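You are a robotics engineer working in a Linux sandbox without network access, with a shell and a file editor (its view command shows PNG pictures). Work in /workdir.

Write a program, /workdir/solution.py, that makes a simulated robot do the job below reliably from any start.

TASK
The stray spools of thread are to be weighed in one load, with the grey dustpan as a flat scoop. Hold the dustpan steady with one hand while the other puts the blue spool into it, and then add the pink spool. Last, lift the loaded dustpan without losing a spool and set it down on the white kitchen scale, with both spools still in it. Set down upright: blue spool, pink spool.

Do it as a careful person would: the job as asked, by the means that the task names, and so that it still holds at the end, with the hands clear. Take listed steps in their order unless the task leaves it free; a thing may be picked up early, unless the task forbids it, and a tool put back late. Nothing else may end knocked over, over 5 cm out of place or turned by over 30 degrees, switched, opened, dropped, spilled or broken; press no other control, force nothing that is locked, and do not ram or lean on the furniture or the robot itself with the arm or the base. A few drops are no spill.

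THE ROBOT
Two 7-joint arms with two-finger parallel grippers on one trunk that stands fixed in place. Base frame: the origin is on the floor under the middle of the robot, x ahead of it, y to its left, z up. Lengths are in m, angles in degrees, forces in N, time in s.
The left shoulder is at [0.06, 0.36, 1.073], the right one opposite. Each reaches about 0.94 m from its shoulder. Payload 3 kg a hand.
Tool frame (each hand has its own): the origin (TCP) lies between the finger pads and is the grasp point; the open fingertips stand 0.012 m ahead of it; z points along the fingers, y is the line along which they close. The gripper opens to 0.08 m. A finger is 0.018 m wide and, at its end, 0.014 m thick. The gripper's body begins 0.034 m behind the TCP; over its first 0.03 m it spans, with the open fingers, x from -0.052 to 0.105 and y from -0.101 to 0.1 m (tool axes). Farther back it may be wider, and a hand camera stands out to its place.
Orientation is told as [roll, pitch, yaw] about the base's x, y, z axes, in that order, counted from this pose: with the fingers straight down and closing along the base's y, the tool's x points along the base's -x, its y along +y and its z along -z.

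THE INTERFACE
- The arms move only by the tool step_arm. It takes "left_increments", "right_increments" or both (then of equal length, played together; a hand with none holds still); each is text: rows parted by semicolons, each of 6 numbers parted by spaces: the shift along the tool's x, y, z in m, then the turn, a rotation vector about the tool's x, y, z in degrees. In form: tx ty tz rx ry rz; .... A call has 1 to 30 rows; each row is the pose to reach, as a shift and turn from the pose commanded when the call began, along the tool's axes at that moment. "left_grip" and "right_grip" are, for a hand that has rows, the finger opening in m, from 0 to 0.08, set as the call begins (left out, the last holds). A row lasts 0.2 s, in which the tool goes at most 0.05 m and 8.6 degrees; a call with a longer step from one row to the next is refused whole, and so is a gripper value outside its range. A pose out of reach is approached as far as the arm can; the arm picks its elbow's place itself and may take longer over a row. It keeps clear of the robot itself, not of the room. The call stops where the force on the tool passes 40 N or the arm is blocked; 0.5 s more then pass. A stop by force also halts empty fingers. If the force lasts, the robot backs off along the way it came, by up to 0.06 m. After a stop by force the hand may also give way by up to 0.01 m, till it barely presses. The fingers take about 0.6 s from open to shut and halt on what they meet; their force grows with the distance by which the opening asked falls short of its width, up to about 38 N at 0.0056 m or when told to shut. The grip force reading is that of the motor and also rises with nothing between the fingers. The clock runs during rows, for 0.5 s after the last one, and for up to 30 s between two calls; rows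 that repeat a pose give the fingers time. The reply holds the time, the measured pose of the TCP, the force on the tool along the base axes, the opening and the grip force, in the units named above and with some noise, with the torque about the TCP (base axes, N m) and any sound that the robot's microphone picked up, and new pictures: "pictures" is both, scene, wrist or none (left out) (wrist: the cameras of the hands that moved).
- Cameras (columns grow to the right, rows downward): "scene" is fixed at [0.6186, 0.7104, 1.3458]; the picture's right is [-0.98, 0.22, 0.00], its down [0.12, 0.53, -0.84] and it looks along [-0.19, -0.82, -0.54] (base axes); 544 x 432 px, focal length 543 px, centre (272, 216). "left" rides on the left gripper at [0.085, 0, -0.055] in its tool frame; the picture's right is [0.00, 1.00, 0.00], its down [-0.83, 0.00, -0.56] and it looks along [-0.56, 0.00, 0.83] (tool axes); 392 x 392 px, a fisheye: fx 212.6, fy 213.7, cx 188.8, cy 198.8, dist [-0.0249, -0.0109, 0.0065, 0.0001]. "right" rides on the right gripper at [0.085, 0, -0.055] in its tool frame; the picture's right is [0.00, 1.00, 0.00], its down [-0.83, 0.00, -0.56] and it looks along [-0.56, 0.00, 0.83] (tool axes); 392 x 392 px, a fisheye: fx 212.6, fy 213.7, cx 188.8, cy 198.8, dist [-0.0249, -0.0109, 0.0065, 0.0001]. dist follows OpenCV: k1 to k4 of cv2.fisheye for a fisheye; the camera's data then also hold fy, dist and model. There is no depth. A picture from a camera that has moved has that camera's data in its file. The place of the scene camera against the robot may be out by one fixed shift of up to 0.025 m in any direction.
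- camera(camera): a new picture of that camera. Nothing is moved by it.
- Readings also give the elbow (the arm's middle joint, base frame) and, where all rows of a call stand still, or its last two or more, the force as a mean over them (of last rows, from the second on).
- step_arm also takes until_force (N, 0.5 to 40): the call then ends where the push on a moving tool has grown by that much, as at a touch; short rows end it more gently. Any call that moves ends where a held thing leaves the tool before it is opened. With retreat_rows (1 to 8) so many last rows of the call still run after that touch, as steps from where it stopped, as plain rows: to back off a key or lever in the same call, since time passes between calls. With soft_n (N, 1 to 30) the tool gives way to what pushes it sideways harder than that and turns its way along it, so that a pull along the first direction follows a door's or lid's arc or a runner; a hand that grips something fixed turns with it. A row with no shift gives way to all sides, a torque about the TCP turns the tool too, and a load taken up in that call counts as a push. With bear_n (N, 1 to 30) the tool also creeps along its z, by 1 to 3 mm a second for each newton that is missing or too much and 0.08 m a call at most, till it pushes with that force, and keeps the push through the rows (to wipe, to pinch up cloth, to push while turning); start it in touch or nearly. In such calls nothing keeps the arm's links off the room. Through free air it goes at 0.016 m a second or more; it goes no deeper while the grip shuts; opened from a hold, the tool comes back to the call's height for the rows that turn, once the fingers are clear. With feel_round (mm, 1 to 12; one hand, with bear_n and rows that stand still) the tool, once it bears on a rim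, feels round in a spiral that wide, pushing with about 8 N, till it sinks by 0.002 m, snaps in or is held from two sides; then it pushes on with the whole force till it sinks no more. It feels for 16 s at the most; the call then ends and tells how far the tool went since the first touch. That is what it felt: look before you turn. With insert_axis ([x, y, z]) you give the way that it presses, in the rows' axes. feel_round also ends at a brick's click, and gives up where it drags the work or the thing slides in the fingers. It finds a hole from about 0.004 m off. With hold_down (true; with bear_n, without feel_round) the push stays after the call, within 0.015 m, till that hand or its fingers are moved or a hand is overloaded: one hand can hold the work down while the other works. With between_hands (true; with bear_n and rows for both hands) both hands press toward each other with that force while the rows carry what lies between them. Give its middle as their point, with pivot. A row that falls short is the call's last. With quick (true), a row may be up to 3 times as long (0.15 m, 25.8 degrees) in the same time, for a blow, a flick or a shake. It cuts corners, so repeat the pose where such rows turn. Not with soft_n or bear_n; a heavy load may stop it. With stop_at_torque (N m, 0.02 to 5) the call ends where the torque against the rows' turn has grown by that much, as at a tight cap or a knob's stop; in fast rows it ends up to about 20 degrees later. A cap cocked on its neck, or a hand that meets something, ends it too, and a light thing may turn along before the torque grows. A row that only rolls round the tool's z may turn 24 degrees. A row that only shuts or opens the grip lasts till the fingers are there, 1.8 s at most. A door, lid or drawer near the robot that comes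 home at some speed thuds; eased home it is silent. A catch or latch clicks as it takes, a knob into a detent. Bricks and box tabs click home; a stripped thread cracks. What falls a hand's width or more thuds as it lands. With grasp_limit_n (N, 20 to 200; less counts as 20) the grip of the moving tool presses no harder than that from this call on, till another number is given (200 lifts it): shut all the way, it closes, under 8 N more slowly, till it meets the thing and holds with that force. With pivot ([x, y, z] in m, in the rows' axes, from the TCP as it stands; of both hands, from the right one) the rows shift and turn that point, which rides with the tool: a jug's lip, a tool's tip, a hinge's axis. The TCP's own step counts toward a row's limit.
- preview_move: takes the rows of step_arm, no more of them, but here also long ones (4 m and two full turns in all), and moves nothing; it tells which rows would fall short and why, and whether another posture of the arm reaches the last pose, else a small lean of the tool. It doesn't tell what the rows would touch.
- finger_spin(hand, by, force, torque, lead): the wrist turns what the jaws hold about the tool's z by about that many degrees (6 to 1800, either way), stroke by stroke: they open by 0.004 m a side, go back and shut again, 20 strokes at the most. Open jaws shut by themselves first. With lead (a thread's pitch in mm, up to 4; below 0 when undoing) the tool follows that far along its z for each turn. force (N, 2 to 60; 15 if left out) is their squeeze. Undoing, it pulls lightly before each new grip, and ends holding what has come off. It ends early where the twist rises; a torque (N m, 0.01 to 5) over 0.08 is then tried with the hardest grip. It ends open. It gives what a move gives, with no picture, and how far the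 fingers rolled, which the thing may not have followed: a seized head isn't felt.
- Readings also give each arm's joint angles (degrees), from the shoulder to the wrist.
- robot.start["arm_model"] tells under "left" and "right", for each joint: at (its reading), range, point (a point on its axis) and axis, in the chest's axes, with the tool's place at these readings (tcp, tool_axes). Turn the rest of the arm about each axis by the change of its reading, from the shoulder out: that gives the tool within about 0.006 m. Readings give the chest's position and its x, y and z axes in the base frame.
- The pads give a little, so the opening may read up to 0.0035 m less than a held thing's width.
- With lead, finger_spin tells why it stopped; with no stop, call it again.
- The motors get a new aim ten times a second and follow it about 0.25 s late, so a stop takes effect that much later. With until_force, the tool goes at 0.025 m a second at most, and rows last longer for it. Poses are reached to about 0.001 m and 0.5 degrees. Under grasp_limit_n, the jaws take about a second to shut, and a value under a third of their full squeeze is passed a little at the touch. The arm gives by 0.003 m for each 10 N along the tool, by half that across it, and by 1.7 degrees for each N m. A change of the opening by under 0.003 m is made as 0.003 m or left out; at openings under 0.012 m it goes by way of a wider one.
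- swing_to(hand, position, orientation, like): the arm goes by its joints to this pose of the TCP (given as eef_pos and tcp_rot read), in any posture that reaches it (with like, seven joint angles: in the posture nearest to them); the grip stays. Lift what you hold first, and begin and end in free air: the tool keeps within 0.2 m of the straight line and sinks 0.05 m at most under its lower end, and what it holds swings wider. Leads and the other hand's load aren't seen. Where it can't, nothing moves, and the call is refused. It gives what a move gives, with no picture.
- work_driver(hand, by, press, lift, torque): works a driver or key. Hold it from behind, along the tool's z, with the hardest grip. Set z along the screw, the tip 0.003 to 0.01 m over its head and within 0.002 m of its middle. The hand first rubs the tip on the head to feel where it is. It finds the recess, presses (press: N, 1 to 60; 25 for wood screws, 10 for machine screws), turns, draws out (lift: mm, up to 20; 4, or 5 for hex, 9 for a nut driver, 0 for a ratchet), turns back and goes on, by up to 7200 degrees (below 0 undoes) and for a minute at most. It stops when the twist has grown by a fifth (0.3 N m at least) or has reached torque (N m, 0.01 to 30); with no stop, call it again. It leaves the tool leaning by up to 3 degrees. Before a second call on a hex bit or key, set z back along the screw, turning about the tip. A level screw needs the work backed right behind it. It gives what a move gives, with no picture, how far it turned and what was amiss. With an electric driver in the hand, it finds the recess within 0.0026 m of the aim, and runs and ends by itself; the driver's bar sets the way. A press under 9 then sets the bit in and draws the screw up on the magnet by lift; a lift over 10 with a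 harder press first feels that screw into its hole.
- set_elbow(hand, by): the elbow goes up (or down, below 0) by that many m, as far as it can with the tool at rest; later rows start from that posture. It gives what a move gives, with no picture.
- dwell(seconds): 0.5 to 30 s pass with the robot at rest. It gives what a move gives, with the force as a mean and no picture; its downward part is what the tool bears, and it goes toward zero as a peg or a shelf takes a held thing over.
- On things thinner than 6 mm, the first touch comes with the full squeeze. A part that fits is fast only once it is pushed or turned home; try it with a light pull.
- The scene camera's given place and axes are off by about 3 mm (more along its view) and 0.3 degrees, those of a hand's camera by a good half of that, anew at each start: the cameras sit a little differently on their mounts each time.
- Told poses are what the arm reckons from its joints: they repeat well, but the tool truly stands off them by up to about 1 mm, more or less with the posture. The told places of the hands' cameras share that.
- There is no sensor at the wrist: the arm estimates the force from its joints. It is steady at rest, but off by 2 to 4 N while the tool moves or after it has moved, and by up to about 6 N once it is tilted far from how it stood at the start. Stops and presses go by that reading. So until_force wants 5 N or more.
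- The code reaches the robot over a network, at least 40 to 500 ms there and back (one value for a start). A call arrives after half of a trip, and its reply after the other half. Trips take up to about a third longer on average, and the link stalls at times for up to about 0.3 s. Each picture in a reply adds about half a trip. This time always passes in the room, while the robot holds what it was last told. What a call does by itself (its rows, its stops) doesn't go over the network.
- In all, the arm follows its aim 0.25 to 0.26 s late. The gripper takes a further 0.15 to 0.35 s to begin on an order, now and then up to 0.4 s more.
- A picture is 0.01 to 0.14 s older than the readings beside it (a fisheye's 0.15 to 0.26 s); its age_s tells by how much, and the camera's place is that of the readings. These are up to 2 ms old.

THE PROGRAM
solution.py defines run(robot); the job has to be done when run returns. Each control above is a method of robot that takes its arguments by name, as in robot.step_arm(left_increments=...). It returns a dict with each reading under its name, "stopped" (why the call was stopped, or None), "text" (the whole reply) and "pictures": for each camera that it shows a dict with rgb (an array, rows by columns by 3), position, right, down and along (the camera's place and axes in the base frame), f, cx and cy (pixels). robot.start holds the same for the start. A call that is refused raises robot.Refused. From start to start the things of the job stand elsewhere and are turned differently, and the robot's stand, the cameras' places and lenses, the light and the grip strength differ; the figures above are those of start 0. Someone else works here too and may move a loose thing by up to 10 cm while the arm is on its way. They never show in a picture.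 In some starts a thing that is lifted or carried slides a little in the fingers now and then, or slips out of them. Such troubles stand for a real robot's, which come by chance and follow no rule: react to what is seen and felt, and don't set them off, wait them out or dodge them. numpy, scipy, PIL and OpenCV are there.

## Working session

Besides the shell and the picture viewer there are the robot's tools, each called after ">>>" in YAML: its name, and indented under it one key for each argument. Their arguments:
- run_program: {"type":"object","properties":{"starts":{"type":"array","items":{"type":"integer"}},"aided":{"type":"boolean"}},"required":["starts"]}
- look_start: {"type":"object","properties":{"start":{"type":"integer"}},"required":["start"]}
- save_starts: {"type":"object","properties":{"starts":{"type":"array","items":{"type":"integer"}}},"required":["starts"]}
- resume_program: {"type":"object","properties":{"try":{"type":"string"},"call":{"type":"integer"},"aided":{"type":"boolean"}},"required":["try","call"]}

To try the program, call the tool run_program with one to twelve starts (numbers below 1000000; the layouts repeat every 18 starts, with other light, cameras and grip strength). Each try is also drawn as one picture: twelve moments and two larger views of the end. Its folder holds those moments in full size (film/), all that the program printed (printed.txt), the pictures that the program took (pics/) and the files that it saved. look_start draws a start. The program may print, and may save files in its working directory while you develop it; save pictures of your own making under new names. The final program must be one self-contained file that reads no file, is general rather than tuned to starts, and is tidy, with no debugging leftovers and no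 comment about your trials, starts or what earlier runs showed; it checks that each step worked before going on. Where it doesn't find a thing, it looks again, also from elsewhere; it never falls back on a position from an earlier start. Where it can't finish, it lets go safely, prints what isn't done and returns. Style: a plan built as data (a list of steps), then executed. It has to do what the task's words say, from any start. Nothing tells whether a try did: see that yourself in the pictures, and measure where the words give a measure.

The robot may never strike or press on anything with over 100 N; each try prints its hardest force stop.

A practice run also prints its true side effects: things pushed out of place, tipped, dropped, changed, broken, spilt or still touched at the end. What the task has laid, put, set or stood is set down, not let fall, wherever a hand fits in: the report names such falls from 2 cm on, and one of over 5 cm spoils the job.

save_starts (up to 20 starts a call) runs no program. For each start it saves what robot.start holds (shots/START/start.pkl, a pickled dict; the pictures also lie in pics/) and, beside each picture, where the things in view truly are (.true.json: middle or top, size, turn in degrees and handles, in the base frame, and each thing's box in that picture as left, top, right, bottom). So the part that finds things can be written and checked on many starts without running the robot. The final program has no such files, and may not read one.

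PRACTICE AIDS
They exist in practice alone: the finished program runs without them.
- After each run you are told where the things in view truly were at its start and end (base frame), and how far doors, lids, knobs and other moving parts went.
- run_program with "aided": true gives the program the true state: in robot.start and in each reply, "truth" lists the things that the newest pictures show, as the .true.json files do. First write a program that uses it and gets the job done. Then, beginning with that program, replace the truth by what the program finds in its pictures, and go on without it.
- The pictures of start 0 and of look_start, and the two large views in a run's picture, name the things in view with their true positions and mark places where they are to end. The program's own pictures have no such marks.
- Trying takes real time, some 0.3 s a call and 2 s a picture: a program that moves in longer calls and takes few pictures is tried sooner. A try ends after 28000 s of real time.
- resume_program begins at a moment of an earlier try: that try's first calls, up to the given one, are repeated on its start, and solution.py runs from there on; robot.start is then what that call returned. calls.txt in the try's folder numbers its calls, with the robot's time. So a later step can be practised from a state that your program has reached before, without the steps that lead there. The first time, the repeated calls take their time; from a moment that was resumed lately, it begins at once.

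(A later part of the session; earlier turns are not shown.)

>>> run_program:
  starts: [4,6,8,10,11,12,13,16]
  aided: true

```text
start 4: the program ran to its end; ended at 106 s after 73 calls; force stops 0; side effects: none; picture: runs/009_start4/film.png
truly, at the start (base frame, m): dustpan middle [0.43, 0.308, 0.772], turned -90.0 degrees; thread spool middle [0.405, 0.046, 0.761], turned -172.0 degrees; dustpan top [0.43, 0.27, 0.745], turned -90.0 degrees; thread spool middle [0.459, -0.191, 0.761], turned -168.0 degrees; kitchen scale pan top [0.713, -0.17, 0.758], turned -90.0 degrees; kitchen scale tare button middle [0.613, -0.235, 0.759], slid to -0.0 (shut 0.0, open 0.002); kitchen scale middle [0.695, -0.17, 0.749], turned -90.0 degrees; lot card middle [0.885, -0.13, 0.741], turned -93.0 degrees; flat poly bag middle [0.773, 0.13, 0.742], its own corners [[0.586, 0.254, 0.744], [0.595, -0.005, 0.747], [0.968, 0.007, 0.74], [0.959, 0.267, 0.741]], 100% lying open; lint roller middle [0.672, 0.523, 0.763], turned -69.0 degrees; ink pad middle [0.975, -0.285, 0.748], turned -90.0 degrees
truly, at the end (base frame, m): dustpan middle [0.693, -0.167, 0.79], turned -10.0 degrees; thread spool middle [0.758, -0.132, 0.783], turned -92.0 degrees; dustpan top [0.73, -0.174, 0.763], turned -10.0 degrees; thread spool middle [0.742, -0.222, 0.783], turned -91.0 degrees; kitchen scale pan top [0.713, -0.17, 0.758], turned -90.0 degrees; kitchen scale middle [0.695, -0.17, 0.749], turned -90.0 degrees; kitchen scale tare button middle [0.613, -0.235, 0.759], slid to -0.0 (shut 0.0, open 0.002); lot card middle [0.885, -0.13, 0.741], turned -93.0 degrees; flat poly bag middle [0.772, 0.13, 0.742], its own corners [[0.586, 0.254, 0.744], [0.595, -0.005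, 0.747], [0.968, 0.007, 0.74], [0.959, 0.267, 0.74]], 100% lying open; ink pad middle [0.975, -0.285, 0.748], turned -90.0 degrees; lid middle [1.015, -0.06, 0.796], turned -90.0 degrees; rubber stamp middle [1.015, -0.175, 0.779], turned -82.0 degrees; button tub middle [1.015, -0.06, 0.769], turned -90.0 degrees
truly, parts that move: kitchen scale tare button slides from 0 (shut) to 2 (open) mm: -0 at the start, -0 to -0 on the way, -0 at the end; sticky roll turns from 0 (shut) to 360 (open) degrees: -0 at the start, -0 to -0 on the way, -0 at the end
-0.17, 0.749] y-90 t0 | blue [0.475, 0.247, 0.791] y-172 t1 | pink [0.385, 0.247, 0.791] y-171 t1
goal (np.float64(0.00800000000000004), array([  0.69330384,  -0.16652704, -10.        ]), np.float64(-2.7755575615628914e-17), np.float64(-2.7755575615628914e-17))
t=90.3 l [0.535, 0.102, 0.825, -0.01, -5.958, -49.994] err [-0.8 -0.3 -1.4] [ 0.1 -0.  -0.3] Fz -2.6 op 0.0216 43.8 q [52, 24, -20, 132, 27, 22, -42] 
   SEE mid pan [0.57, 0.059, 0.798] y-50 t0 | scale [0.695, -0.17, 0.749] y-90 t0 | blue [0.642, 0.043, 0.792] y-132 t1 | pink [0.572, -0.014, 0.792] y-131 t1
   SEE mid pan [0.57, 0.059, 0.798] y-50 t0 | scale [0.695, -0.17, 0.749] y-90 t0 | blue [0.642, 0.043, 0.792] y-132 t1 | pink [0.572, -0.014, 0.792] y-131 t1
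t=96.5 l [0.639, -0.157, 0.83, 0.0, -6.0, -10.0] err [ 0.1  0.2 -0.8] [-0.1 -0.3  0.1] Fz -1.6 op 0.0216 43.9 q [60, 60, -28, 68, 26, 52, 22] 
   SEE over pan [0.692, -0.166, 0.797] y-10 t3 | scale [0.695, -0.17, 0.749] y-90 t0 | blue [0.756, -0.131, 0.786] y-92 t3 | pink [0.74, -0.221, 0.787] y-91 t3
   SEE over pan [0.692, -0.166, 0.797] y-10 t3 | scale [0.695, -0.17, 0.749] y-90 t0 | blue [0.756, -0.131, 0.787] y-92 t3 | pink [0.74, -0.221, 0.787] y-91 t3
t=98.8 l [0.639, -0.157, 0.798, 0.0, -6.0, -10.0] err [-0.4 -0.7 20.7] [ 0.1 -0.2  0.1] Fz -1.5 op 0.0214 44.2 q [60, 61, -27, 68, 26, 52, 22] stopped in row 6 (left hand): the force on the tool changed by as much as was asked; the commanded pose now lies on the row's line, as far along as the tool got
  TEXT ["left joints allow a turn about the tool's z of: [250.0, -100.0]", "stopped in row 6 (left hand): the force on the tool changed by as much as was asked; the commanded pose now lies on the row's line, as far along as the tool got"]
t=100.1 l grip 0.0504 0.1 
t=101.7 l [0.627, -0.155, 0.798, 0.0, -6.0, -10.0] err [-0.4  0.2  0.1] [0.1 0.2 0.1] Fz 0.1 op 0.0504 0.1 q [61, 61, -26, 71, 26, 49, 22] 
t=104.0 l [0.627, -0.155, 0.898, 0.0, -6.0, -10.0] err [0.5 0.7 0.1] [0.2 0.2 0.1] Fz -0.2 op 0.0504 0.1 q [62, 52, -28, 72, 22, 56, 23] 
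t=105.7 l [0.664, -0.161, 1.0, 0.0, -15.0, -10.0] err [ 0.3  0.6 -0.3] [ 0.2  0.2 -0.4] Fz 1.3 op 0.08 0.1 q [63, 49, -34, 67, 20, 58, 23] 
   SEE end pan [0.693, -0.167, 0.79] y-10 t0 | scale [0.695, -0.17, 0.749] y-90 t0 | blue [0.758, -0.132, 0.783] y-92 t0 | pink [0.742, -0.222, 0.783] y-91 t0
   SEE end pan [0.693, -0.167, 0.79] y-10 t0 | scale [0.695, -0.17, 0.749] y-90 t0 | blue [0.758, -0.132, 0.783] y-92 t0 | pink [0.742, -0.222, 0.783] y-91 t0

start 6: the program ran to its end; ended at 104 s after 77 calls; force stops 0; side effects: none; picture: runs/009_start6/film.png
truly, at the start (base frame, m): dustpan middle [0.38, 0.308, 0.772], turned -90.0 degrees; thread spool middle [0.414, 0.031, 0.761], turned 117.0 degrees; dustpan top [0.38, 0.27, 0.745], turned -90.0 degrees; thread spool middle [0.273, -0.053, 0.761], turned 1.0 degrees; kitchen scale pan top [0.663, -0.17, 0.758], turned -90.0 degrees; kitchen scale middle [0.645, -0.17, 0.749], turned -90.0 degrees; kitchen scale tare button middle [0.563, -0.235, 0.759], slid to -0.0 (shut 0.0, open 0.002); lint roller middle [0.621, 0.523, 0.763], turned -69.0 degrees; lot card middle [0.835, -0.13, 0.741], turned -93.0 degrees; sticky roll middle [0.701, 0.553, 0.763], turned to -0.0 degrees (shut 0.0, open 360.0); flat poly bag middle [0.722, 0.131, 0.742], its own corners [[0.536, 0.254, 0.744], [0.545, -0.005, 0.747], [0.918, 0.007, 0.74], [0.909, 0.267, 0.741]], 100% lying open; lid middle [0.965, -0.06, 0.796], turned -90.0 degrees; ink pad middle [0.925, -0.285, 0.748], turned -90.0 degrees; rubber stamp middle [0.965, -0.175, 0.779], turned -82.0 degrees; button tub middle [0.965, -0.06, 0.769], turned -90.0 degrees
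truly, at the end (base frame, m): dustpan middle [0.643, -0.168, 0.79], turned -10.0 degrees; thread spool middle [0.71, -0.135, 0.783], turned -163.0 degrees; dustpan top [0.681, -0.175, 0.763], turned -10.0 degrees; thread spool middle [0.693, -0.223, 0.783], turned 86.0 degrees; kitchen scale pan top [0.663, -0.17, 0.758], turned -90.0 degrees; kitchen scale middle [0.645, -0.17, 0.749], turned -90.0 degrees; kitchen scale tare button middle [0.563, -0.235, 0.759], slid to -0.0 (shut 0.0, open 0.002); lot card middle [0.835, -0.13, 0.741], turned -93.0 degrees; flat poly bag middle [0.722, 0.131, 0.742], its own corners [[0.536, 0.254, 0.744], [0.545, -0.005, 0.747], [0.918, 0.007, 0.74], [0.909, 0.267, 0.741]], 100% lying open; ink pad middle [0.925, -0.285, 0.748], turned -90.0 degrees; lid middle [0.965, -0.06, 0.796], turned -90.0 degrees; rubber stamp middle [0.965, -0.175, 0.779], turned -82.0 degrees; button tub middle [0.965, -0.06, 0.769], turned -90.0 degrees
truly, parts that move: kitchen scale tare button slides from 0 (shut) to 2 (open) mm: -0 at the start, -0 to -0 on the way, -0 at the end; sticky roll turns from 0 (shut) to 360 (open) degrees: -0 at the start, -0 to -0 on the way, -0 at the end
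.302, 0.765] y117 t0 | pink [0.305, 0.304, 0.765] y6 t0
t=81.8 l [0.35, 0.418, 0.825, -0.06, -6.06, -89.97] err [-0.   0.5 -1.4] [0.3 0.4 0.1] Fz -3.9 op 0.022 24.4 q [15, -5, -26, 173, 17, 12, -117] 
   SEE lifted pan [0.35, 0.363, 0.814] y-90 t2 | scale [0.645, -0.17, 0.749] y-90 t0 | blue [0.395, 0.303, 0.805] y117 t2 | pink [0.305, 0.305, 0.805] y6 t2
   SEE lifted pan [0.35, 0.363, 0.814] y-90 t2 | scale [0.645, -0.17, 0.749] y-90 t0 | blue [0.395, 0.303, 0.805] y117 t2 | pink [0.305, 0.305, 0.805] y6 t2
goal (np.float64(0.00800000000000004), array([  0.64330384,  -0.16652704, -10.        ]), np.float64(-2.7755575615628914e-17), np.float64(-2.7755575615628914e-17))
t=88.5 l [0.47, 0.131, 0.825, 0.009, -5.976, -49.974] err [-0.8  0.1 -0.2] [-0.1 -0.  -0.2] Fz -3.1 op 0.022 23.6 q [49, 15, -17, 146, 24, 15, -40] 
   SEE mid pan [0.504, 0.088, 0.815] y-50 t2 | scale [0.645, -0.17, 0.749] y-90 t0 | blue [0.576, 0.07, 0.806] y157 t2 | pink [0.506, 0.014, 0.806] y46 t2
   SEE mid pan [0.504, 0.088, 0.815] y-50 t2 | scale [0.645, -0.17, 0.749] y-90 t0 | blue [0.576, 0.07, 0.806] y157 t2 | pink [0.506, 0.014, 0.806] y46 t2
t=95.0 l [0.589, -0.157, 0.83, 0.0, -6.0, -10.0] err [-1.4 -0.4 -1.3] [ 0.1 -0.1 -0. ] Fz -1.7 op 0.022 24.4 q [64, 52, -25, 82, 22, 46, 24] 
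   SEE over pan [0.642, -0.168, 0.82] y-10 t2 | scale [0.645, -0.17, 0.749] y-90 t0 | blue [0.709, -0.135, 0.811] y-163 t1 | pink [0.691, -0.223, 0.811] y86 t1
   SEE over pan [0.642, -0.168, 0.82] y-10 t2 | scale [0.645, -0.17, 0.749] y-90 t0 | blue [0.709, -0.135, 0.811] y-163 t1 | pink [0.691, -0.223, 0.811] y86 t1
t=97.8 l [0.589, -0.157, 0.798, 0.0, -6.0, -10.0] err [-0.5 -0.4  0.8] [-0.1 -1.1 -0.1] Fz -0.4 op 0.022 24.1 q [64, 55, -24, 82, 22, 42, 24] 
t=98.8 l grip 0.05 0.1 
t=100.0 l [0.577, -0.155, 0.798, 0.0, -6.0, -10.0] err [-0.  -0.  -0.1] [-0.1  0.1  0. ] Fz 0.6 op 0.05 0.1 q [65, 54, -25, 84, 24, 42, 23] 
t=102.2 l [0.577, -0.155, 0.898, 0.0, -6.0, -10.0] err [-0.1 -1.   0.1] [0.  0.1 0. ] Fz 0.3 op 0.05 0.0 q [67, 44, -28, 86, 20, 50, 25] 
t=103.8 l [0.614, -0.161, 1.0, 0.0, -15.0, -10.0] err [ 0.4 -0.3  0. ] [0.  0.2 0. ] Fz -1.4 op 0.08 0.0 q [70, 40, -33, 81, 16, 52, 27] 
   SEE end pan [0.643, -0.168, 0.79] y-10 t0 | scale [0.645, -0.17, 0.749] y-90 t0 | blue [0.71, -0.135, 0.783] y-163 t0 | pink [0.693, -0.223, 0.783] y86 t0
   SEE end pan [0.643, -0.168, 0.79] y-10 t0 | scale [0.645, -0.17, 0.749] y-90 t0 | blue [0.71, -0.135, 0.783] y-163 t0 | pink [0.693, -0.223, 0.783] y86 t0

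start 8: the program ran to its end; ended at 150 s after 97 calls; force stops 0; side effects: none; picture: runs/009_start8/film.png
truly, at the start (base frame, m): dustpan middle [0.389, 0.117, 0.772], turned 97.0 degrees; thread spool middle [0.319, -0.109, 0.761], turned -158.0 degrees; dustpan top [0.385, 0.154, 0.745], turned 97.0 degrees; thread spool middle [0.312, -0.188, 0.761], turned 16.0 degrees; kitchen scale pan top [0.663, -0.27, 0.758], turned -90.0 degrees; kitchen scale tare button middle [0.563, -0.335, 0.759], slid to -0.0 (shut 0.0, open 0.002); kitchen scale middle [0.645, -0.27, 0.749], turned -90.0 degrees; flat poly bag middle [0.722, 0.03, 0.742], its own corners [[0.536, 0.154, 0.744], [0.545, -0.105, 0.747], [0.918, -0.093, 0.74], [0.909, 0.167, 0.741]], 100% lying open; lint roller middle [0.622, 0.423, 0.763], turned -69.0 degrees; lot card middle [0.835, -0.23, 0.741], turned -93.0 degrees; sticky roll middle [0.702, 0.453, 0.763], turned to -0.0 degrees (shut 0.0, open 360.0); ink pad middle [0.925, -0.385, 0.748], turned -90.0 degrees
truly, at the end (base frame, m): dustpan middle [0.645, -0.257, 0.79], turned -10.0 degrees; thread spool middle [0.712, -0.222, 0.783], turned -113.0 degrees; dustpan top [0.682, -0.263, 0.763], turned -10.0 degrees; thread spool middle [0.696, -0.31, 0.783], turned 63.0 degrees; kitchen scale pan top [0.663, -0.27, 0.758], turned -90.0 degrees; kitchen scale middle [0.645, -0.27, 0.749], turned -90.0 degrees; kitchen scale tare button middle [0.563, -0.335, 0.759], slid to -0.0 (shut 0.0, open 0.002); lot card middle [0.835, -0.23, 0.741], turned -93.0 degrees; flat poly bag middle [0.722, 0.03, 0.742], its own corners [[0.536, 0.154, 0.744], [0.545, -0.105, 0.747], [0.918, -0.093, 0.74], [0.909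, 0.167, 0.74]], 100% lying open; ink pad middle [0.925, -0.385, 0.748], turned -90.0 degrees; lid middle [0.965, -0.16, 0.796], turned -90.0 degrees; rubber stamp middle [0.965, -0.275, 0.779], turned -82.0 degrees; button tub middle [0.965, -0.16, 0.769], turned -90.0 degrees
truly, parts that move: kitchen scale tare button slides from 0 (shut) to 2 (open) mm: -0 at the start, -0 to -0 on the way, -0 at the end; sticky roll turns from 0 (shut) to 360 (open) degrees: -0 at the start, -0 to -0 on the way, -0 at the end
766] y-158 t1 | pink [0.42, 0.07, 0.766] y18 t1
t=126.5 l [0.39, 0.19, 0.825, 0.0, -6.0, -55.06] err [-0.   0.5 -0.5] [-0.2  0.1  0.2] Fz -4.5 op 0.022 36.9 q [48, 5, -16, 163, 27, 8, -49] 
   SEE lifted pan [0.422, 0.144, 0.817] y-55 t0 | scale [0.645, -0.27, 0.749] y-90 t0 | blue [0.494, 0.122, 0.811] y-158 t1 | pink [0.42, 0.07, 0.811] y18 t1
   SEE lifted pan [0.422, 0.145, 0.817] y-55 t0 | scale [0.645, -0.27, 0.749] y-90 t0 | blue [0.494, 0.122, 0.811] y-158 t1 | pink [0.42, 0.07, 0.811] y18 t1
goal (np.float64(0.014499999999999968), array([  0.64330384,  -0.25652704, -10.        ]), np.float64(-2.7755575615628914e-17), np.float64(0.009999999999999967))
t=132.3 l [0.49, -0.029, 0.825, -0.03, -5.985, -32.506] err [ 0.2 -0.1 -0.2] [-0.1 -0.   0.1] Fz -5.0 op 0.022 36.7 q [65, 29, -22, 124, 22, 24, -5] 
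   SEE mid pan [0.537, -0.058, 0.817] y-32 t0 | scale [0.645, -0.27, 0.749] y-90 t0 | blue [0.612, -0.051, 0.811] y-135 t1 | pink [0.564, -0.127, 0.811] y41 t1
   SEE mid pan [0.536, -0.059, 0.817] y-32 t0 | scale [0.645, -0.27, 0.749] y-90 t0 | blue [0.612, -0.052, 0.812] y-136 t1 | pink [0.563, -0.128, 0.812] y40 t1
t=138.7 l [0.589, -0.247, 0.83, 0.0, -6.0, -10.0] err [ 0.8 -0.   0.5] [-0.2 -0.2 -0.2] Fz -3.6 op 0.022 37.1 q [61, 67, -22, 52, 20, 59, 33] 
   SEE over pan [0.644, -0.257, 0.823] y-10 t1 | scale [0.645, -0.27, 0.749] y-90 t0 | blue [0.712, -0.222, 0.817] y-113 t1 | pink [0.695, -0.311, 0.817] y63 t1
   SEE over pan [0.644, -0.257, 0.823] y-10 t1 | scale [0.645, -0.27, 0.749] y-90 t0 | blue [0.712, -0.222, 0.817] y-113 t1 | pink [0.695, -0.311, 0.817] y63 t1
t=141.8 l [0.589, -0.247, 0.798, 0.0, -6.0, -10.0] err [0.5 0.2 0.4] [0.  0.  0.1] Fz -5.2 op 0.022 37.2 q [60, 71, -22, 49, 20, 58, 34] 
t=143.8 l grip 0.05 0.0 
t=145.1 l [0.577, -0.245, 0.798, 0.0, -6.0, -10.0] err [0.8 0.3 0.6] [-0.1  0.   0.1] Fz -2.7 op 0.05 0.1 q [62, 68, -22, 56, 20, 55, 34] 
t=147.4 l [0.577, -0.245, 0.898, 0.0, -6.0, -10.0] err [ 0.1 -0.4  0.2] [0.  0.  0.1] Fz -1.3 op 0.05 0.0 q [64, 59, -25, 58, 20, 62, 33] 
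t=149.1 l [0.614, -0.251, 1.0, 0.0, -15.0, -10.0] err [-0.2  0.   0.7] [0.  0.  0.1] Fz -2.0 op 0.0799 0.2 q [63, 57, -28, 49, 15, 66, 35] 
   SEE end pan [0.645, -0.257, 0.79] y-10 t0 | scale [0.645, -0.27, 0.749] y-90 t0 | blue [0.712, -0.222, 0.783] y-113 t0 | pink [0.696, -0.31, 0.783] y63 t0
   SEE end pan [0.645, -0.257, 0.79] y-10 t0 | scale [0.645, -0.27, 0.749] y-90 t0 | blue [0.712, -0.222, 0.783] y-113 t0 | pink [0.696, -0.31, 0.783] y63 t0

start 10: the program ran to its end; ended at 130 s after 71 calls; force stops 0; side effects: none; picture: runs/009_start10/film.png
truly, at the start (base frame, m): dustpan middle [0.351, 0.168, 0.772], turned 102.0 degrees; thread spool middle [0.429, -0.154, 0.761], turned -5.0 degrees; dustpan top [0.343, 0.205, 0.745], turned 102.0 degrees; thread spool middle [0.297, -0.199, 0.761], turned 130.0 degrees; kitchen scale pan top [0.663, -0.22, 0.758], turned -90.0 degrees; kitchen scale tare button middle [0.563, -0.285, 0.759], slid to -0.0 (shut 0.0, open 0.002); kitchen scale middle [0.645, -0.22, 0.749], turned -90.0 degrees; flat poly bag middle [0.722, 0.08, 0.742], its own corners [[0.536, 0.204, 0.744], [0.545, -0.055, 0.747], [0.918, -0.043, 0.74], [0.909, 0.217, 0.741]], 100% lying open; lint roller middle [0.622, 0.473, 0.763], turned -69.0 degrees
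truly, at the end (base frame, m): dustpan middle [0.381, 0.198, 0.772], turned -55.0 degrees; thread spool middle [0.453, 0.175, 0.766], turned -5.0 degrees; dustpan top [0.402, 0.167, 0.745], turned -55.0 degrees; thread spool middle [0.297, -0.199, 0.761], turned 130.0 degrees; kitchen scale pan top [0.663, -0.22, 0.758], turned -90.0 degrees; lint roller middle [0.622, 0.473, 0.763], turned -69.0 degrees; kitchen scale tare button middle [0.563, -0.285, 0.759], slid to -0.0 (shut 0.0, open 0.002)
truly, parts that move: kitchen scale tare button slides from 0 (shut) to 2 (open) mm: -0 at the start, -0 to -0 on the way, -0 at the end; sticky roll turns from 0 (shut) to 360 (open) degrees: -0 at the start, -0 to -0 on the way, -0 at the end
1] q [62, -37, -37, 174, -32, 42, -69] 
   SEE pink_hover pan [0.381, 0.198, 0.772] y-55 t0 | scale [0.645, -0.22, 0.749] y-90 t0 | blue [0.453, 0.175, 0.766] y-5 t1 | pink [0.297, -0.199, 0.761] y130 t0
t=105.3 r [0.297, -0.199, 0.815, 0.0, 0.0, 125.0] err [ 0.1 -0.9 -0.1] [0.1 0.  0.1] Fz -0.8 op 0.0597 0.1 q [96, -6, -73, 174, -34, 10, -68] 
   SEE pink_near pan [0.381, 0.198, 0.772] y-55 t0 | scale [0.645, -0.22, 0.749] y-90 t0 | blue [0.453, 0.175, 0.766] y-5 t1 | pink [0.297, -0.199, 0.761] y130 t0
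t=107.4 r [0.297, -0.199, 0.764, 0.0, 0.0, 125.0] err [-0.1  0.  47.4] [0.1 0.  0.2] Fz 0.2 op 0.0597 0.0 q [106, -4, -81, 174, -30, 8, -70] 
  TEXT ["right hand out of reach, approached as far as the arm can: row 2 (row 2: the arm would meet the robot's body; short by 0.004 m and 0.0 degrees)", "right joints allow a turn about the tool's z of: [190.0, 0.0]"]
   SEE pink_around pan [0.381, 0.198, 0.772] y-55 t0 | scale [0.645, -0.22, 0.749] y-90 t0 | blue [0.453, 0.175, 0.766] y-5 t1 | pink [0.297, -0.199, 0.761] y130 t0
t=109.8 r grip 0.0 21.7 
   SEE pink_held pan [0.381, 0.198, 0.772] y-55 t0 | scale [0.645, -0.22, 0.749] y-90 t0 | blue [0.453, 0.175, 0.766] y-5 t1 | pink [0.297, -0.199, 0.761] y130 t0
t=112.8 r [0.297, -0.199, 0.863, 0.1, 0.0, 125.2] err [-0.1 -0.3  0.7] [-0.1  0.  -0.1] Fz -1.8 op 0.0 21.4 q [80, -28, -62, 173, -51, 32, -58] 
   SEE pink_up pan [0.381, 0.198, 0.772] y-55 t0 | scale [0.645, -0.22, 0.749] y-90 t0 | blue [0.453, 0.175, 0.766] y-5 t1 | pink [0.297, -0.199, 0.761] y130 t0
LOST pink None
   SEE lost0 pan [0.381, 0.198, 0.772] y-55 t0 | scale [0.645, -0.22, 0.749] y-90 t0 | blue [0.453, 0.175, 0.766] y-5 t1 | pink [0.297, -0.199, 0.761] y130 t0
t=119.0 r grip 0.08 0.0 
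t=122.0 r [0.297, -0.199, 0.994, 0.07, 0.0, 125.17] err [-0.5 -0.4  0.7] [-0.1  0.   0. ] Fz -1.4 op 0.08 0.1 q [73, -56, -42, 168, -37, 66, -62] 
   SEE lost1 pan [0.381, 0.198, 0.772] y-55 t0 | scale [0.645, -0.22, 0.749] y-90 t0 | blue [0.453, 0.175, 0.766] y-5 t1 | pink [0.297, -0.199, 0.761] y130 t0
t=128.5 r [0.297, -0.199, 1.094, 0.049, 0.0, 125.179] err [-0.  -0.1 -0. ] [-0.  0.  0.] Fz -0.8 op 0.08 0.2 q [75, -61, -33, 156, -29, 82, -62] 
   SEE lost2 pan [0.381, 0.198, 0.772] y-55 t0 | scale [0.645, -0.22, 0.749] y-90 t0 | blue [0.453, 0.175, 0.766] y-5 t1 | pink [0.297, -0.199, 0.761] y130 t0
   SEE lost2 pan [0.381, 0.198, 0.772] y-55 t0 | scale [0.645, -0.22, 0.749] y-90 t0 | blue [0.453, 0.175, 0.766] y-5 t1 | pink [0.297, -0.199, 0.761] y130 t0

start 11: the program ran to its end; ended at 110 s after 73 calls; force stops 0; side effects: none; picture: runs/009_start11/film.png
truly, at the start (base frame, m): dustpan middle [0.385, 0.229, 0.772], turned -89.0 degrees; thread spool middle [0.496, -0.118, 0.761], turned -112.0 degrees; dustpan top [0.386, 0.191, 0.745], turned -89.0 degrees; thread spool middle [0.547, -0.011, 0.761], turned 90.0 degrees; kitchen scale pan top [0.713, -0.22, 0.758], turned -90.0 degrees; kitchen scale tare button middle [0.613, -0.285, 0.759], slid to -0.0 (shut 0.0, open 0.002); kitchen scale middle [0.695, -0.22, 0.749], turned -90.0 degrees; lint roller middle [0.671, 0.473, 0.763], turned -69.0 degrees; sticky roll middle [0.751, 0.503, 0.763], turned to -0.0 degrees (shut 0.0, open 360.0); lot card middle [0.885, -0.18, 0.741], turned -93.0 degrees; flat poly bag middle [0.772, 0.081, 0.742], its own corners [[0.586, 0.204, 0.744], [0.595, -0.055, 0.747], [0.968, -0.043, 0.74], [0.959, 0.217, 0.741]], 100% lying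 open
truly, at the end (base frame, m): dustpan middle [0.694, -0.212, 0.79], turned -10.0 degrees; thread spool middle [0.761, -0.178, 0.783], turned -33.0 degrees; dustpan top [0.732, -0.218, 0.763], turned -10.0 degrees; thread spool middle [0.745, -0.266, 0.783], turned 169.0 degrees; kitchen scale pan top [0.713, -0.22, 0.758], turned -90.0 degrees; kitchen scale middle [0.695, -0.22, 0.749], turned -90.0 degrees; kitchen scale tare button middle [0.613, -0.285, 0.759], slid to -0.0 (shut 0.0, open 0.002); lot card middle [0.885, -0.18, 0.741], turned -93.0 degrees; flat poly bag middle [0.772, 0.081, 0.742], its own corners [[0.586, 0.204, 0.744], [0.595, -0.055, 0.747], [0.968, -0.043, 0.74], [0.959, 0.217, 0.741]], 100% lying open; ink pad middle [0.975, -0.335, 0.748], turned -90.0 degrees; lid middle [1.015, -0.11, 0.796], turned -90.0 degrees; rubber stamp middle [1.015, -0.225, 0.779], turned -82.0 degrees; button tub middle [1.015, -0.11, 0.769], turned -90.0 degrees
truly, parts that move: kitchen scale tare button slides from 0 (shut) to 2 (open) mm: -0 at the start, -0 to -0 on the way, -0 at the end; sticky roll turns from 0 (shut) to 360 (open) degrees: -0 at the start, -0 to -0 on the way, -0 at the end
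 [0.341, 0.165, 0.765] y90 t0
t=85.5 l [0.384, 0.281, 0.825, 0.03, -6.03, -88.97] err [ 0.2  0.4 -0.5] [-0.1 -0.1  0.1] Fz -2.8 op 0.0221 43.2 q [52, 0, -35, 167, 29, 12, -100] 
   SEE lifted pan [0.385, 0.226, 0.817] y-89 t0 | scale [0.695, -0.22, 0.749] y-90 t0 | blue [0.431, 0.167, 0.811] y-112 t1 | pink [0.341, 0.165, 0.811] y90 t1
   SEE lifted pan [0.385, 0.226, 0.817] y-89 t0 | scale [0.695, -0.22, 0.749] y-90 t0 | blue [0.431, 0.166, 0.811] y-112 t1 | pink [0.341, 0.165, 0.811] y90 t1
goal (np.float64(0.01289999999999997), array([  0.69330384,  -0.21152704, -10.        ]), np.float64(-2.7755575615628914e-17), np.float64(0.00499999999999997))
t=92.0 l [0.512, 0.04, 0.825, -0.005, -6.026, -49.475] err [-0.4  0.2 -0.6] [ 0.2  0.1 -0.2] Fz -1.4 op 0.0221 42.9 q [72, 29, -34, 128, 39, 26, -42] 
   SEE mid pan [0.547, -0.003, 0.816] y-50 t0 | scale [0.695, -0.22, 0.749] y-90 t0 | blue [0.62, -0.019, 0.81] y-73 t0 | pink [0.551, -0.077, 0.81] y129 t0
   SEE mid pan [0.547, -0.003, 0.816] y-50 t0 | scale [0.695, -0.22, 0.749] y-90 t0 | blue [0.62, -0.019, 0.81] y-73 t0 | pink [0.551, -0.077, 0.81] y129 t0
t=99.1 l [0.639, -0.202, 0.83, 0.0, -6.0, -10.0] err [ 0.3 -0.3  0.3] [-0.1  0.  -0.2] Fz -2.1 op 0.0221 43.5 q [62, 71, -36, 50, 34, 62, 24] 
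   SEE over pan [0.694, -0.212, 0.822] y-10 t0 | scale [0.695, -0.22, 0.749] y-90 t0 | blue [0.761, -0.179, 0.816] y-34 t0 | pink [0.744, -0.267, 0.816] y168 t0
   SEE over pan [0.694, -0.212, 0.822] y-10 t0 | scale [0.695, -0.22, 0.749] y-90 t0 | blue [0.761, -0.179, 0.815] y-34 t0 | pink [0.744, -0.267, 0.815] y168 t0
t=102.2 l [0.639, -0.202, 0.798, 0.0, -6.0, -10.0] err [ 0.3 -0.3  0.4] [ 0.   0.  -0.2] Fz -1.7 op 0.0221 43.1 q [61, 75, -35, 48, 34, 61, 24] 
t=104.3 l grip 0.0502 0.0 
t=105.7 l [0.627, -0.2, 0.798, 0.0, -6.0, -10.0] err [ 0.1 -0.4 -0.5] [-0.1  0.   0.3] Fz 1.5 op 0.0502 0.0 q [64, 72, -35, 54, 35, 58, 24] 
t=108.0 l [0.627, -0.2, 0.898, 0.0, -6.0, -10.0] err [ 0.5  0.1 -0.1] [0.  0.  0.3] Fz 0.4 op 0.0502 0.0 q [66, 63, -39, 57, 34, 65, 23] 
t=109.7 l [0.664, -0.206, 1.0, 0.0, -15.0, -10.0] err [ 0.2 -0.3  0.4] [ 0.3  0.2 -0.2] Fz -0.4 op 0.0799 0.0 q [63, 61, -41, 47, 29, 68, 26] 
   SEE end pan [0.694, -0.212, 0.79] y-10 t0 | scale [0.695, -0.22, 0.749] y-90 t0 | blue [0.761, -0.178, 0.783] y-33 t0 | pink [0.745, -0.266, 0.783] y169 t0
   SEE end pan [0.694, -0.212, 0.79] y-10 t0 | scale [0.695, -0.22, 0.749] y-90 t0 | blue [0.761, -0.178, 0.783] y-33 t0 | pink [0.745, -0.266, 0.783] y169 t0

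start 12: the program ran to its end; ended at 47 s after 30 calls; force stops 0; side effects: dustpan is still touched; picture: runs/009_start12/film.png
truly, at the start (base frame, m): dustpan middle [0.358, 0.371, 0.772], turned -88.0 degrees; thread spool middle [0.325, -0.26, 0.761], turned 24.0 degrees; dustpan top [0.359, 0.333, 0.745], turned -88.0 degrees; thread spool middle [0.381, 0.099, 0.761], turned -3.0 degrees; kitchen scale pan top [0.663, -0.17, 0.758], turned -90.0 degrees; kitchen scale tare button middle [0.563, -0.235, 0.759], slid to -0.0 (shut 0.0, open 0.002); lint roller middle [0.621, 0.523, 0.763], turned -69.0 degrees; kitchen scale middle [0.645, -0.17, 0.749], turned -90.0 degrees; sticky roll middle [0.701, 0.553, 0.763], turned to -0.0 degrees (shut 0.0, open 360.0)
truly, at the end (base frame, m): dustpan middle [0.359, 0.371, 0.772], turned -88.0 degrees; thread spool middle [0.325, -0.26, 0.761], turned 24.0 degrees; dustpan top [0.36, 0.333, 0.745], turned -88.0 degrees; thread spool middle [0.381, 0.099, 0.761], turned -3.0 degrees; kitchen scale pan top [0.663, -0.17, 0.758], turned -90.0 degrees; lint roller middle [0.621, 0.523, 0.763], turned -69.0 degrees; sticky roll middle [0.701, 0.553, 0.763], turned to -0.0 degrees (shut 0.0, open 360.0); kitchen scale tare button middle [0.563, -0.235, 0.759], slid to -0.0 (shut 0.0, open 0.002)
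truly, parts that move: kitchen scale tare button slides from 0 (shut) to 2 (open) mm: -0 at the start, -0 to -0 on the way, -0 at the end; sticky roll turns from 0 (shut) to 360 (open) degrees: -0 at the start, -0 to -0 on the way, -0 at the end
33, 0, 176, 0, 37, -71] q [52, -40, -42, 174, -38, 44, -46] 
   SEE blue_hover pan [0.359, 0.371, 0.772] y-88 t0 | scale [0.645, -0.17, 0.749] y-90 t0 | blue [0.325, -0.26, 0.761] y24 t0 | pink [0.381, 0.099, 0.761] y-3 t0
t=22.7 r [0.325, -0.26, 0.815, 0.0, 0.0, 92.0] err [ 0.3 -0.2  0.9] [ 0.2 -0.2 -0.2] Fz 0.5 op 0.0601 0.1 q [83, -7, -74, 174, -38, 10, -46] 
   SEE blue_near pan [0.359, 0.371, 0.772] y-88 t0 | scale [0.645, -0.17, 0.749] y-90 t0 | blue [0.325, -0.26, 0.761] y24 t0 | pink [0.381, 0.099, 0.761] y-3 t0
t=24.6 r [0.325, -0.26, 0.764, 0.0, 0.0, 92.0] err [ 0.2  0.  52. ] [ 0.2 -0.2 -0.2] Fz 0.6 op 0.0601 0.0 q [83, -7, -74, 174, -38, 10, -46] 
  TEXT ["right hand out of reach, approached as far as the arm can: row 2 (row 2: the arm would meet the robot's body; short by 0.007 m and 0.0 degrees)", "right joints allow a turn about the tool's z of: [160.0, 0.0]"]
   SEE blue_around pan [0.359, 0.371, 0.772] y-88 t0 | scale [0.645, -0.17, 0.749] y-90 t0 | blue [0.325, -0.26, 0.761] y24 t0 | pink [0.381, 0.099, 0.761] y-3 t0
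t=27.2 r grip 0.0 31.4 
   SEE blue_held pan [0.359, 0.371, 0.772] y-88 t0 | scale [0.645, -0.17, 0.749] y-90 t0 | blue [0.325, -0.26, 0.761] y24 t0 | pink [0.381, 0.099, 0.761] y-3 t0
t=30.1 r [0.325, -0.26, 0.868, 0.2, -0.2, 91.8] err [-0.4  0.1  0.2] [-0.2  0.3  0. ] Fz -0.2 op 0.0 32.2 q [64, -29, -60, 174, -51, 33, -38] 
   SEE blue_up pan [0.359, 0.371, 0.772] y-88 t0 | scale [0.645, -0.17, 0.749] y-90 t0 | blue [0.325, -0.26, 0.761] y24 t0 | pink [0.381, 0.099, 0.761] y-3 t0
LOST blue None
   SEE lost0 pan [0.359, 0.371, 0.772] y-88 t0 | scale [0.645, -0.17, 0.749] y-90 t0 | blue [0.325, -0.26, 0.761] y24 t0 | pink [0.381, 0.099, 0.761] y-3 t0
t=36.3 r grip 0.0797 0.1 
t=39.2 r [0.325, -0.26, 0.998, 0.14, -0.11, 91.8] err [-0.8  0.3  0. ] [-0.1  0.1  0. ] Fz -0.6 op 0.0797 0.0 q [58, -57, -41, 168, -36, 66, -42] 
   SEE lost1 pan [0.359, 0.371, 0.772] y-88 t0 | scale [0.645, -0.17, 0.749] y-90 t0 | blue [0.325, -0.26, 0.761] y24 t0 | pink [0.381, 0.099, 0.761] y-3 t0
t=45.7 r [0.325, -0.26, 1.098, 0.098, -0.077, 91.8] err [-0.7  1.  -0.4] [0.  0.1 0. ] Fz -0.4 op 0.0797 0.1 q [62, -62, -32, 156, -28, 82, -43] 
   SEE lost2 pan [0.359, 0.371, 0.772] y-88 t0 | scale [0.645, -0.17, 0.749] y-90 t0 | blue [0.325, -0.26, 0.761] y24 t0 | pink [0.381, 0.099, 0.761] y-3 t0
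   SEE lost2 pan [0.359, 0.371, 0.772] y-88 t0 | scale [0.645, -0.17, 0.749] y-90 t0 | blue [0.325, -0.26, 0.761] y24 t0 | pink [0.381, 0.099, 0.761] y-3 t0

start 13: the program ran to its end; ended at 98 s after 75 calls; force stops 0; side effects: none; picture: runs/009_start13/film.png
truly, at the start (base frame, m): dustpan middle [0.433, 0.094, 0.772], turned -90.0 degrees; thread spool middle [0.371, -0.296, 0.761], turned -77.0 degrees; dustpan top [0.433, 0.056, 0.745], turned -90.0 degrees; thread spool middle [0.429, -0.186, 0.761], turned -168.0 degrees; kitchen scale pan top [0.713, -0.27, 0.758], turned -90.0 degrees; kitchen scale tare button middle [0.613, -0.335, 0.759], slid to -0.0 (shut 0.0, open 0.002); flat poly bag middle [0.772, 0.03, 0.742], its own corners [[0.586, 0.154, 0.744], [0.595, -0.105, 0.747], [0.968, -0.093, 0.74], [0.959, 0.167, 0.741]], 100% lying open; kitchen scale middle [0.695, -0.27, 0.749], turned -90.0 degrees; lint roller middle [0.672, 0.423, 0.763], turned -69.0 degrees
truly, at the end (base frame, m): dustpan middle [0.705, -0.221, 0.79], turned -45.0 degrees; thread spool middle [0.779, -0.231, 0.783], turned -32.0 degrees; dustpan top [0.732, -0.248, 0.763], turned -45.0 degrees; thread spool middle [0.716, -0.295, 0.783], turned -123.0 degrees; kitchen scale pan top [0.713, -0.27, 0.758], turned -90.0 degrees; kitchen scale middle [0.695, -0.27, 0.749], turned -90.0 degrees; kitchen scale tare button middle [0.613, -0.335, 0.759], slid to -0.0 (shut 0.0, open 0.002); lot card middle [0.885, -0.23, 0.741], turned -93.0 degrees; flat poly bag middle [0.772, 0.03, 0.742], its own corners [[0.586, 0.154, 0.744], [0.595, -0.105, 0.747], [0.968, -0.093, 0.74], [0.959, 0.167, 0.74]], 100% lying open; lid middle [1.015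, -0.16, 0.796], turned -90.0 degrees; button tub middle [1.015, -0.16, 0.769], turned -90.0 degrees; rubber stamp middle [1.015, -0.275, 0.779], turned -82.0 degrees; ink pad middle [0.975, -0.385, 0.748], turned -90.0 degrees
truly, parts that move: kitchen scale tare button slides from 0 (shut) to 2 (open) mm: -0 at the start, -0 to -0 on the way, -0 at the end; sticky roll turns from 0 (shut) to 360 (open) degrees: -0 at the start, -0 to -0 on the way, -0 at the end
nk [0.389, 0.03, 0.765] y-168 t0
t=78.2 l [0.433, 0.146, 0.825, -0.03, -5.91, -89.97] err [-0.3  0.2 -0.5] [ 0.1  0.  -0. ] Fz -2.0 op 0.022 33.5 q [55, 12, -22, 151, 32, 18, -86] 
   SEE lifted pan [0.432, 0.091, 0.817] y-90 t0 | scale [0.695, -0.27, 0.749] y-90 t0 | blue [0.478, 0.032, 0.811] y-77 t1 | pink [0.388, 0.031, 0.81] y-168 t1
   SEE lifted pan [0.432, 0.091, 0.817] y-90 t0 | scale [0.695, -0.27, 0.749] y-90 t0 | blue [0.478, 0.032, 0.811] y-77 t1 | pink [0.388, 0.031, 0.81] y-168 t1
goal (np.float64(0.03985533905932734), array([  0.70385786,  -0.22085786, -45.        ]), np.float64(0.00499999999999997), np.float64(0.03499999999999996))
t=82.9 l [0.549, -0.018, 0.825, 0.005, -5.954, -67.489] err [ 0.1 -0.1 -0. ] [ 0.1 -0.1  0.1] Fz -2.4 op 0.022 33.8 q [63, 34, -25, 114, 32, 32, -53] 
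   SEE mid pan [0.57, -0.07, 0.818] y-67 t0 | scale [0.695, -0.27, 0.749] y-90 t0 | blue [0.635, -0.106, 0.812] y-54 t1 | pink [0.552, -0.142, 0.811] y-145 t1
   SEE mid pan [0.57, -0.07, 0.818] y-67 t0 | scale [0.695, -0.27, 0.749] y-90 t0 | blue [0.635, -0.106, 0.812] y-54 t1 | pink [0.552, -0.142, 0.812] y-145 t1
t=88.2 l [0.665, -0.182, 0.83, 0.0, -6.0, -45.0] err [ 0.1 -0.7  0.4] [-0.4 -0.2  0. ] Fz -2.2 op 0.022 33.9 q [55, 70, -27, 49, 30, 60, -13] 
   SEE over pan [0.704, -0.222, 0.822] y-45 t1 | scale [0.695, -0.27, 0.749] y-90 t0 | blue [0.778, -0.232, 0.816] y-32 t1 | pink [0.715, -0.296, 0.817] y-123 t1
   SEE over pan [0.704, -0.222, 0.823] y-45 t1 | scale [0.695, -0.27, 0.749] y-90 t0 | blue [0.778, -0.232, 0.816] y-32 t1 | pink [0.715, -0.296, 0.817] y-123 t1
t=91.0 l [0.665, -0.182, 0.798, 0.0, -6.0, -45.0] err [-0.2  0.2  0. ] [ 0.  -0.1 -0.1] Fz -1.9 op 0.022 33.9 q [54, 73, -26, 47, 30, 59, -13] 
t=92.9 l grip 0.05 0.1 
t=94.2 l [0.656, -0.173, 0.798, 0.0, -6.0, -45.0] err [-0.6  0.4 -0.1] [ 0.  -0.1 -0.1] Fz 0.2 op 0.05 0.0 q [56, 69, -26, 56, 30, 55, -15] 
t=96.4 l [0.656, -0.173, 0.898, 0.0, -6.0, -45.0] err [ 0.4 -0.2  0. ] [ 0.  -0.1 -0.1] Fz 1.3 op 0.05 0.0 q [58, 60, -30, 58, 29, 62, -14] 
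t=98.0 l [0.683, -0.2, 1.0, 0.0, -15.0, -45.0] err [-0.2 -0.1 -0.6] [0.  0.2 0. ] Fz 0.4 op 0.0801 0.1 q [55, 58, -29, 47, 28, 65, -12] 
   SEE end pan [0.705, -0.221, 0.79] y-45 t0 | scale [0.695, -0.27, 0.749] y-90 t0 | blue [0.779, -0.231, 0.783] y-32 t0 | pink [0.716, -0.295, 0.783] y-123 t0
   SEE end pan [0.705, -0.221, 0.79] y-45 t0 | scale [0.695, -0.27, 0.749] y-90 t0 | blue [0.779, -0.231, 0.783] y-32 t0 | pink [0.716, -0.295, 0.783] y-123 t0

start 16: the program ran to its end; ended at 100 s after 79 calls; force stops 0; side effects: poly bag was pushed out of place; picture: runs/009_start16/film.png
truly, at the start (base frame, m): dustpan middle [0.48, 0.258, 0.772], turned -90.0 degrees; thread spool middle [0.555, -0.244, 0.761], turned 133.0 degrees; dustpan top [0.48, 0.22, 0.745], turned -90.0 degrees; thread spool middle [0.401, -0.24, 0.761], turned 55.0 degrees; kitchen scale pan top [0.763, -0.22, 0.758], turned -90.0 degrees; kitchen scale tare button middle [0.663, -0.285, 0.759], slid to -0.0 (shut 0.0, open 0.002); lint roller middle [0.721, 0.473, 0.763], turned -69.0 degrees; kitchen scale middle [0.745, -0.22, 0.749], turned -90.0 degrees; flat poly bag middle [0.822, 0.081, 0.742], its own corners [[0.636, 0.204, 0.744], [0.645, -0.055, 0.747], [1.018, -0.043, 0.74], [1.009, 0.217, 0.741]], 100% lying open; sticky roll middle [0.801, 0.503, 0.763], turned to -0.0 degrees (shut 0.0, open 360.0)
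truly, at the end (base frame, m): dustpan middle [0.61, -0.002, 0.772], turned -69.0 degrees; thread spool middle [0.672, -0.043, 0.766], turned 154.0 degrees; dustpan top [0.624, -0.037, 0.745], turned -69.0 degrees; thread spool middle [0.59, -0.075, 0.766], turned 69.0 degrees; kitchen scale pan top [0.776, -0.235, 0.758], turned -87.0 degrees; kitchen scale tare button middle [0.679, -0.305, 0.759], slid to -0.0 (shut 0.0, open 0.002); flat poly bag middle [0.877, 0.093, 0.741], its own corners [[0.656, 0.127, 0.743], [0.774, -0.104, 0.741], [1.106, 0.063, 0.74], [0.989, 0.295, 0.74]], 100% lying open; kitchen scale middle [0.758, -0.236, 0.749], turned -87.0 degrees
truly, parts that move: kitchen scale tare button slides from 0 (shut) to 2 (open) mm: -0 at the start, -0 to -0 on the way, -0 at the end; sticky roll turns from 0 (shut) to 360 (open) degrees: -0 at the start, -0 to -0 on the way, -0 at the end
03, 0.12, 0.777] y136 t5 | pink [0.414, 0.119, 0.776] y47 t5
goal (np.float64(0.044499999999999956), array([  0.74885786,  -0.16585786, -45.        ]), np.float64(-2.7755575615628914e-17), np.float64(0.03999999999999995))
t=85.7 l [0.584, 0.052, 0.825, -0.009, -5.944, -67.526] err [-0.3 -0.3  0.1] [ 0.  -0.5 -0.2] Fz -1.5 op 0.0217 26.0 q [50, 32, -19, 117, 28, 30, -58] 
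   SEE mid pan [0.601, 0.004, 0.788] y-69 t5 | scale [0.75, -0.227, 0.749] y-89 t0 | blue [0.666, -0.038, 0.776] y155 t5 | pink [0.582, -0.068, 0.776] y68 t5
   SEE mid pan [0.601, 0.004, 0.788] y-69 t5 | scale [0.75, -0.227, 0.749] y-89 t0 | blue [0.666, -0.038, 0.776] y155 t5 | pink [0.582, -0.068, 0.777] y68 t5
t=87.5 l [0.71, -0.127, 0.83, 0.0, -6.0, -45.0] err [-98.8 139.3  -4.6] [  0.    0.  -17.9] Fz -1.3 op 0.0 17.9 q [52, 38, -21, 107, 28, 35, -50] stopped in row 6 (left hand): the held thing left the tool; the commanded pose is now the measured one
  TEXT ["left joints allow a turn about the tool's z of: [210.0, -190.0]", 'stopped in row 6 (left hand): the held thing left the tool; the commanded pose is now the measured one']
   SEE over pan [0.61, -0.002, 0.772] y-69 t0 | scale [0.758, -0.236, 0.749] y-87 t0 | blue [0.672, -0.043, 0.766] y154 t1 | pink [0.59, -0.075, 0.766] y69 t1
   SEE over pan [0.61, -0.002, 0.772] y-69 t0 | scale [0.758, -0.236, 0.749] y-87 t0 | blue [0.672, -0.043, 0.766] y154 t1 | pink [0.59, -0.075, 0.766] y69 t1
LOST pan stopped in row 6 (left hand): the held thing left the tool; the commanded pose is now the measured one
   SEE lost0 pan [0.61, -0.002, 0.772] y-69 t0 | scale [0.758, -0.236, 0.749] y-87 t0 | blue [0.672, -0.043, 0.766] y154 t1 | pink [0.59, -0.075, 0.766] y69 t1
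t=92.1 l grip 0.08 0.0 
t=94.7 l [0.611, 0.012, 0.955, 0.0, -6.0, -62.9] err [ 0.  -0.3  0. ] [ 0.  -0.1  0. ] Fz -0.6 op 0.08 0.1 q [55, 25, -25, 107, 18, 47, -43] 
   SEE lost1 pan [0.61, -0.002, 0.772] y-69 t0 | scale [0.758, -0.236, 0.749] y-87 t0 | blue [0.672, -0.043, 0.766] y154 t1 | pink [0.59, -0.075, 0.766] y69 t1
t=100.0 l [0.611, 0.012, 1.055, 0.0, -6.03, -62.9] err [ 0.3 -0.1  0.1] [ 0.  -0.1  0. ] Fz -1.4 op 0.08 0.1 q [58, 18, -29, 101, 14, 59, -40] 
   SEE lost2 pan [0.61, -0.002, 0.772] y-69 t0 | scale [0.758, -0.236, 0.749] y-87 t0 | blue [0.672, -0.043, 0.766] y154 t1 | pink [0.59, -0.075, 0.766] y69 t1
   SEE lost2 pan [0.61, -0.002, 0.772] y-69 t0 | scale [0.758, -0.236, 0.749] y-87 t0 | blue [0.672, -0.043, 0.766] y154 t1 | pink [0.59, -0.075, 0.766] y69 t1
```

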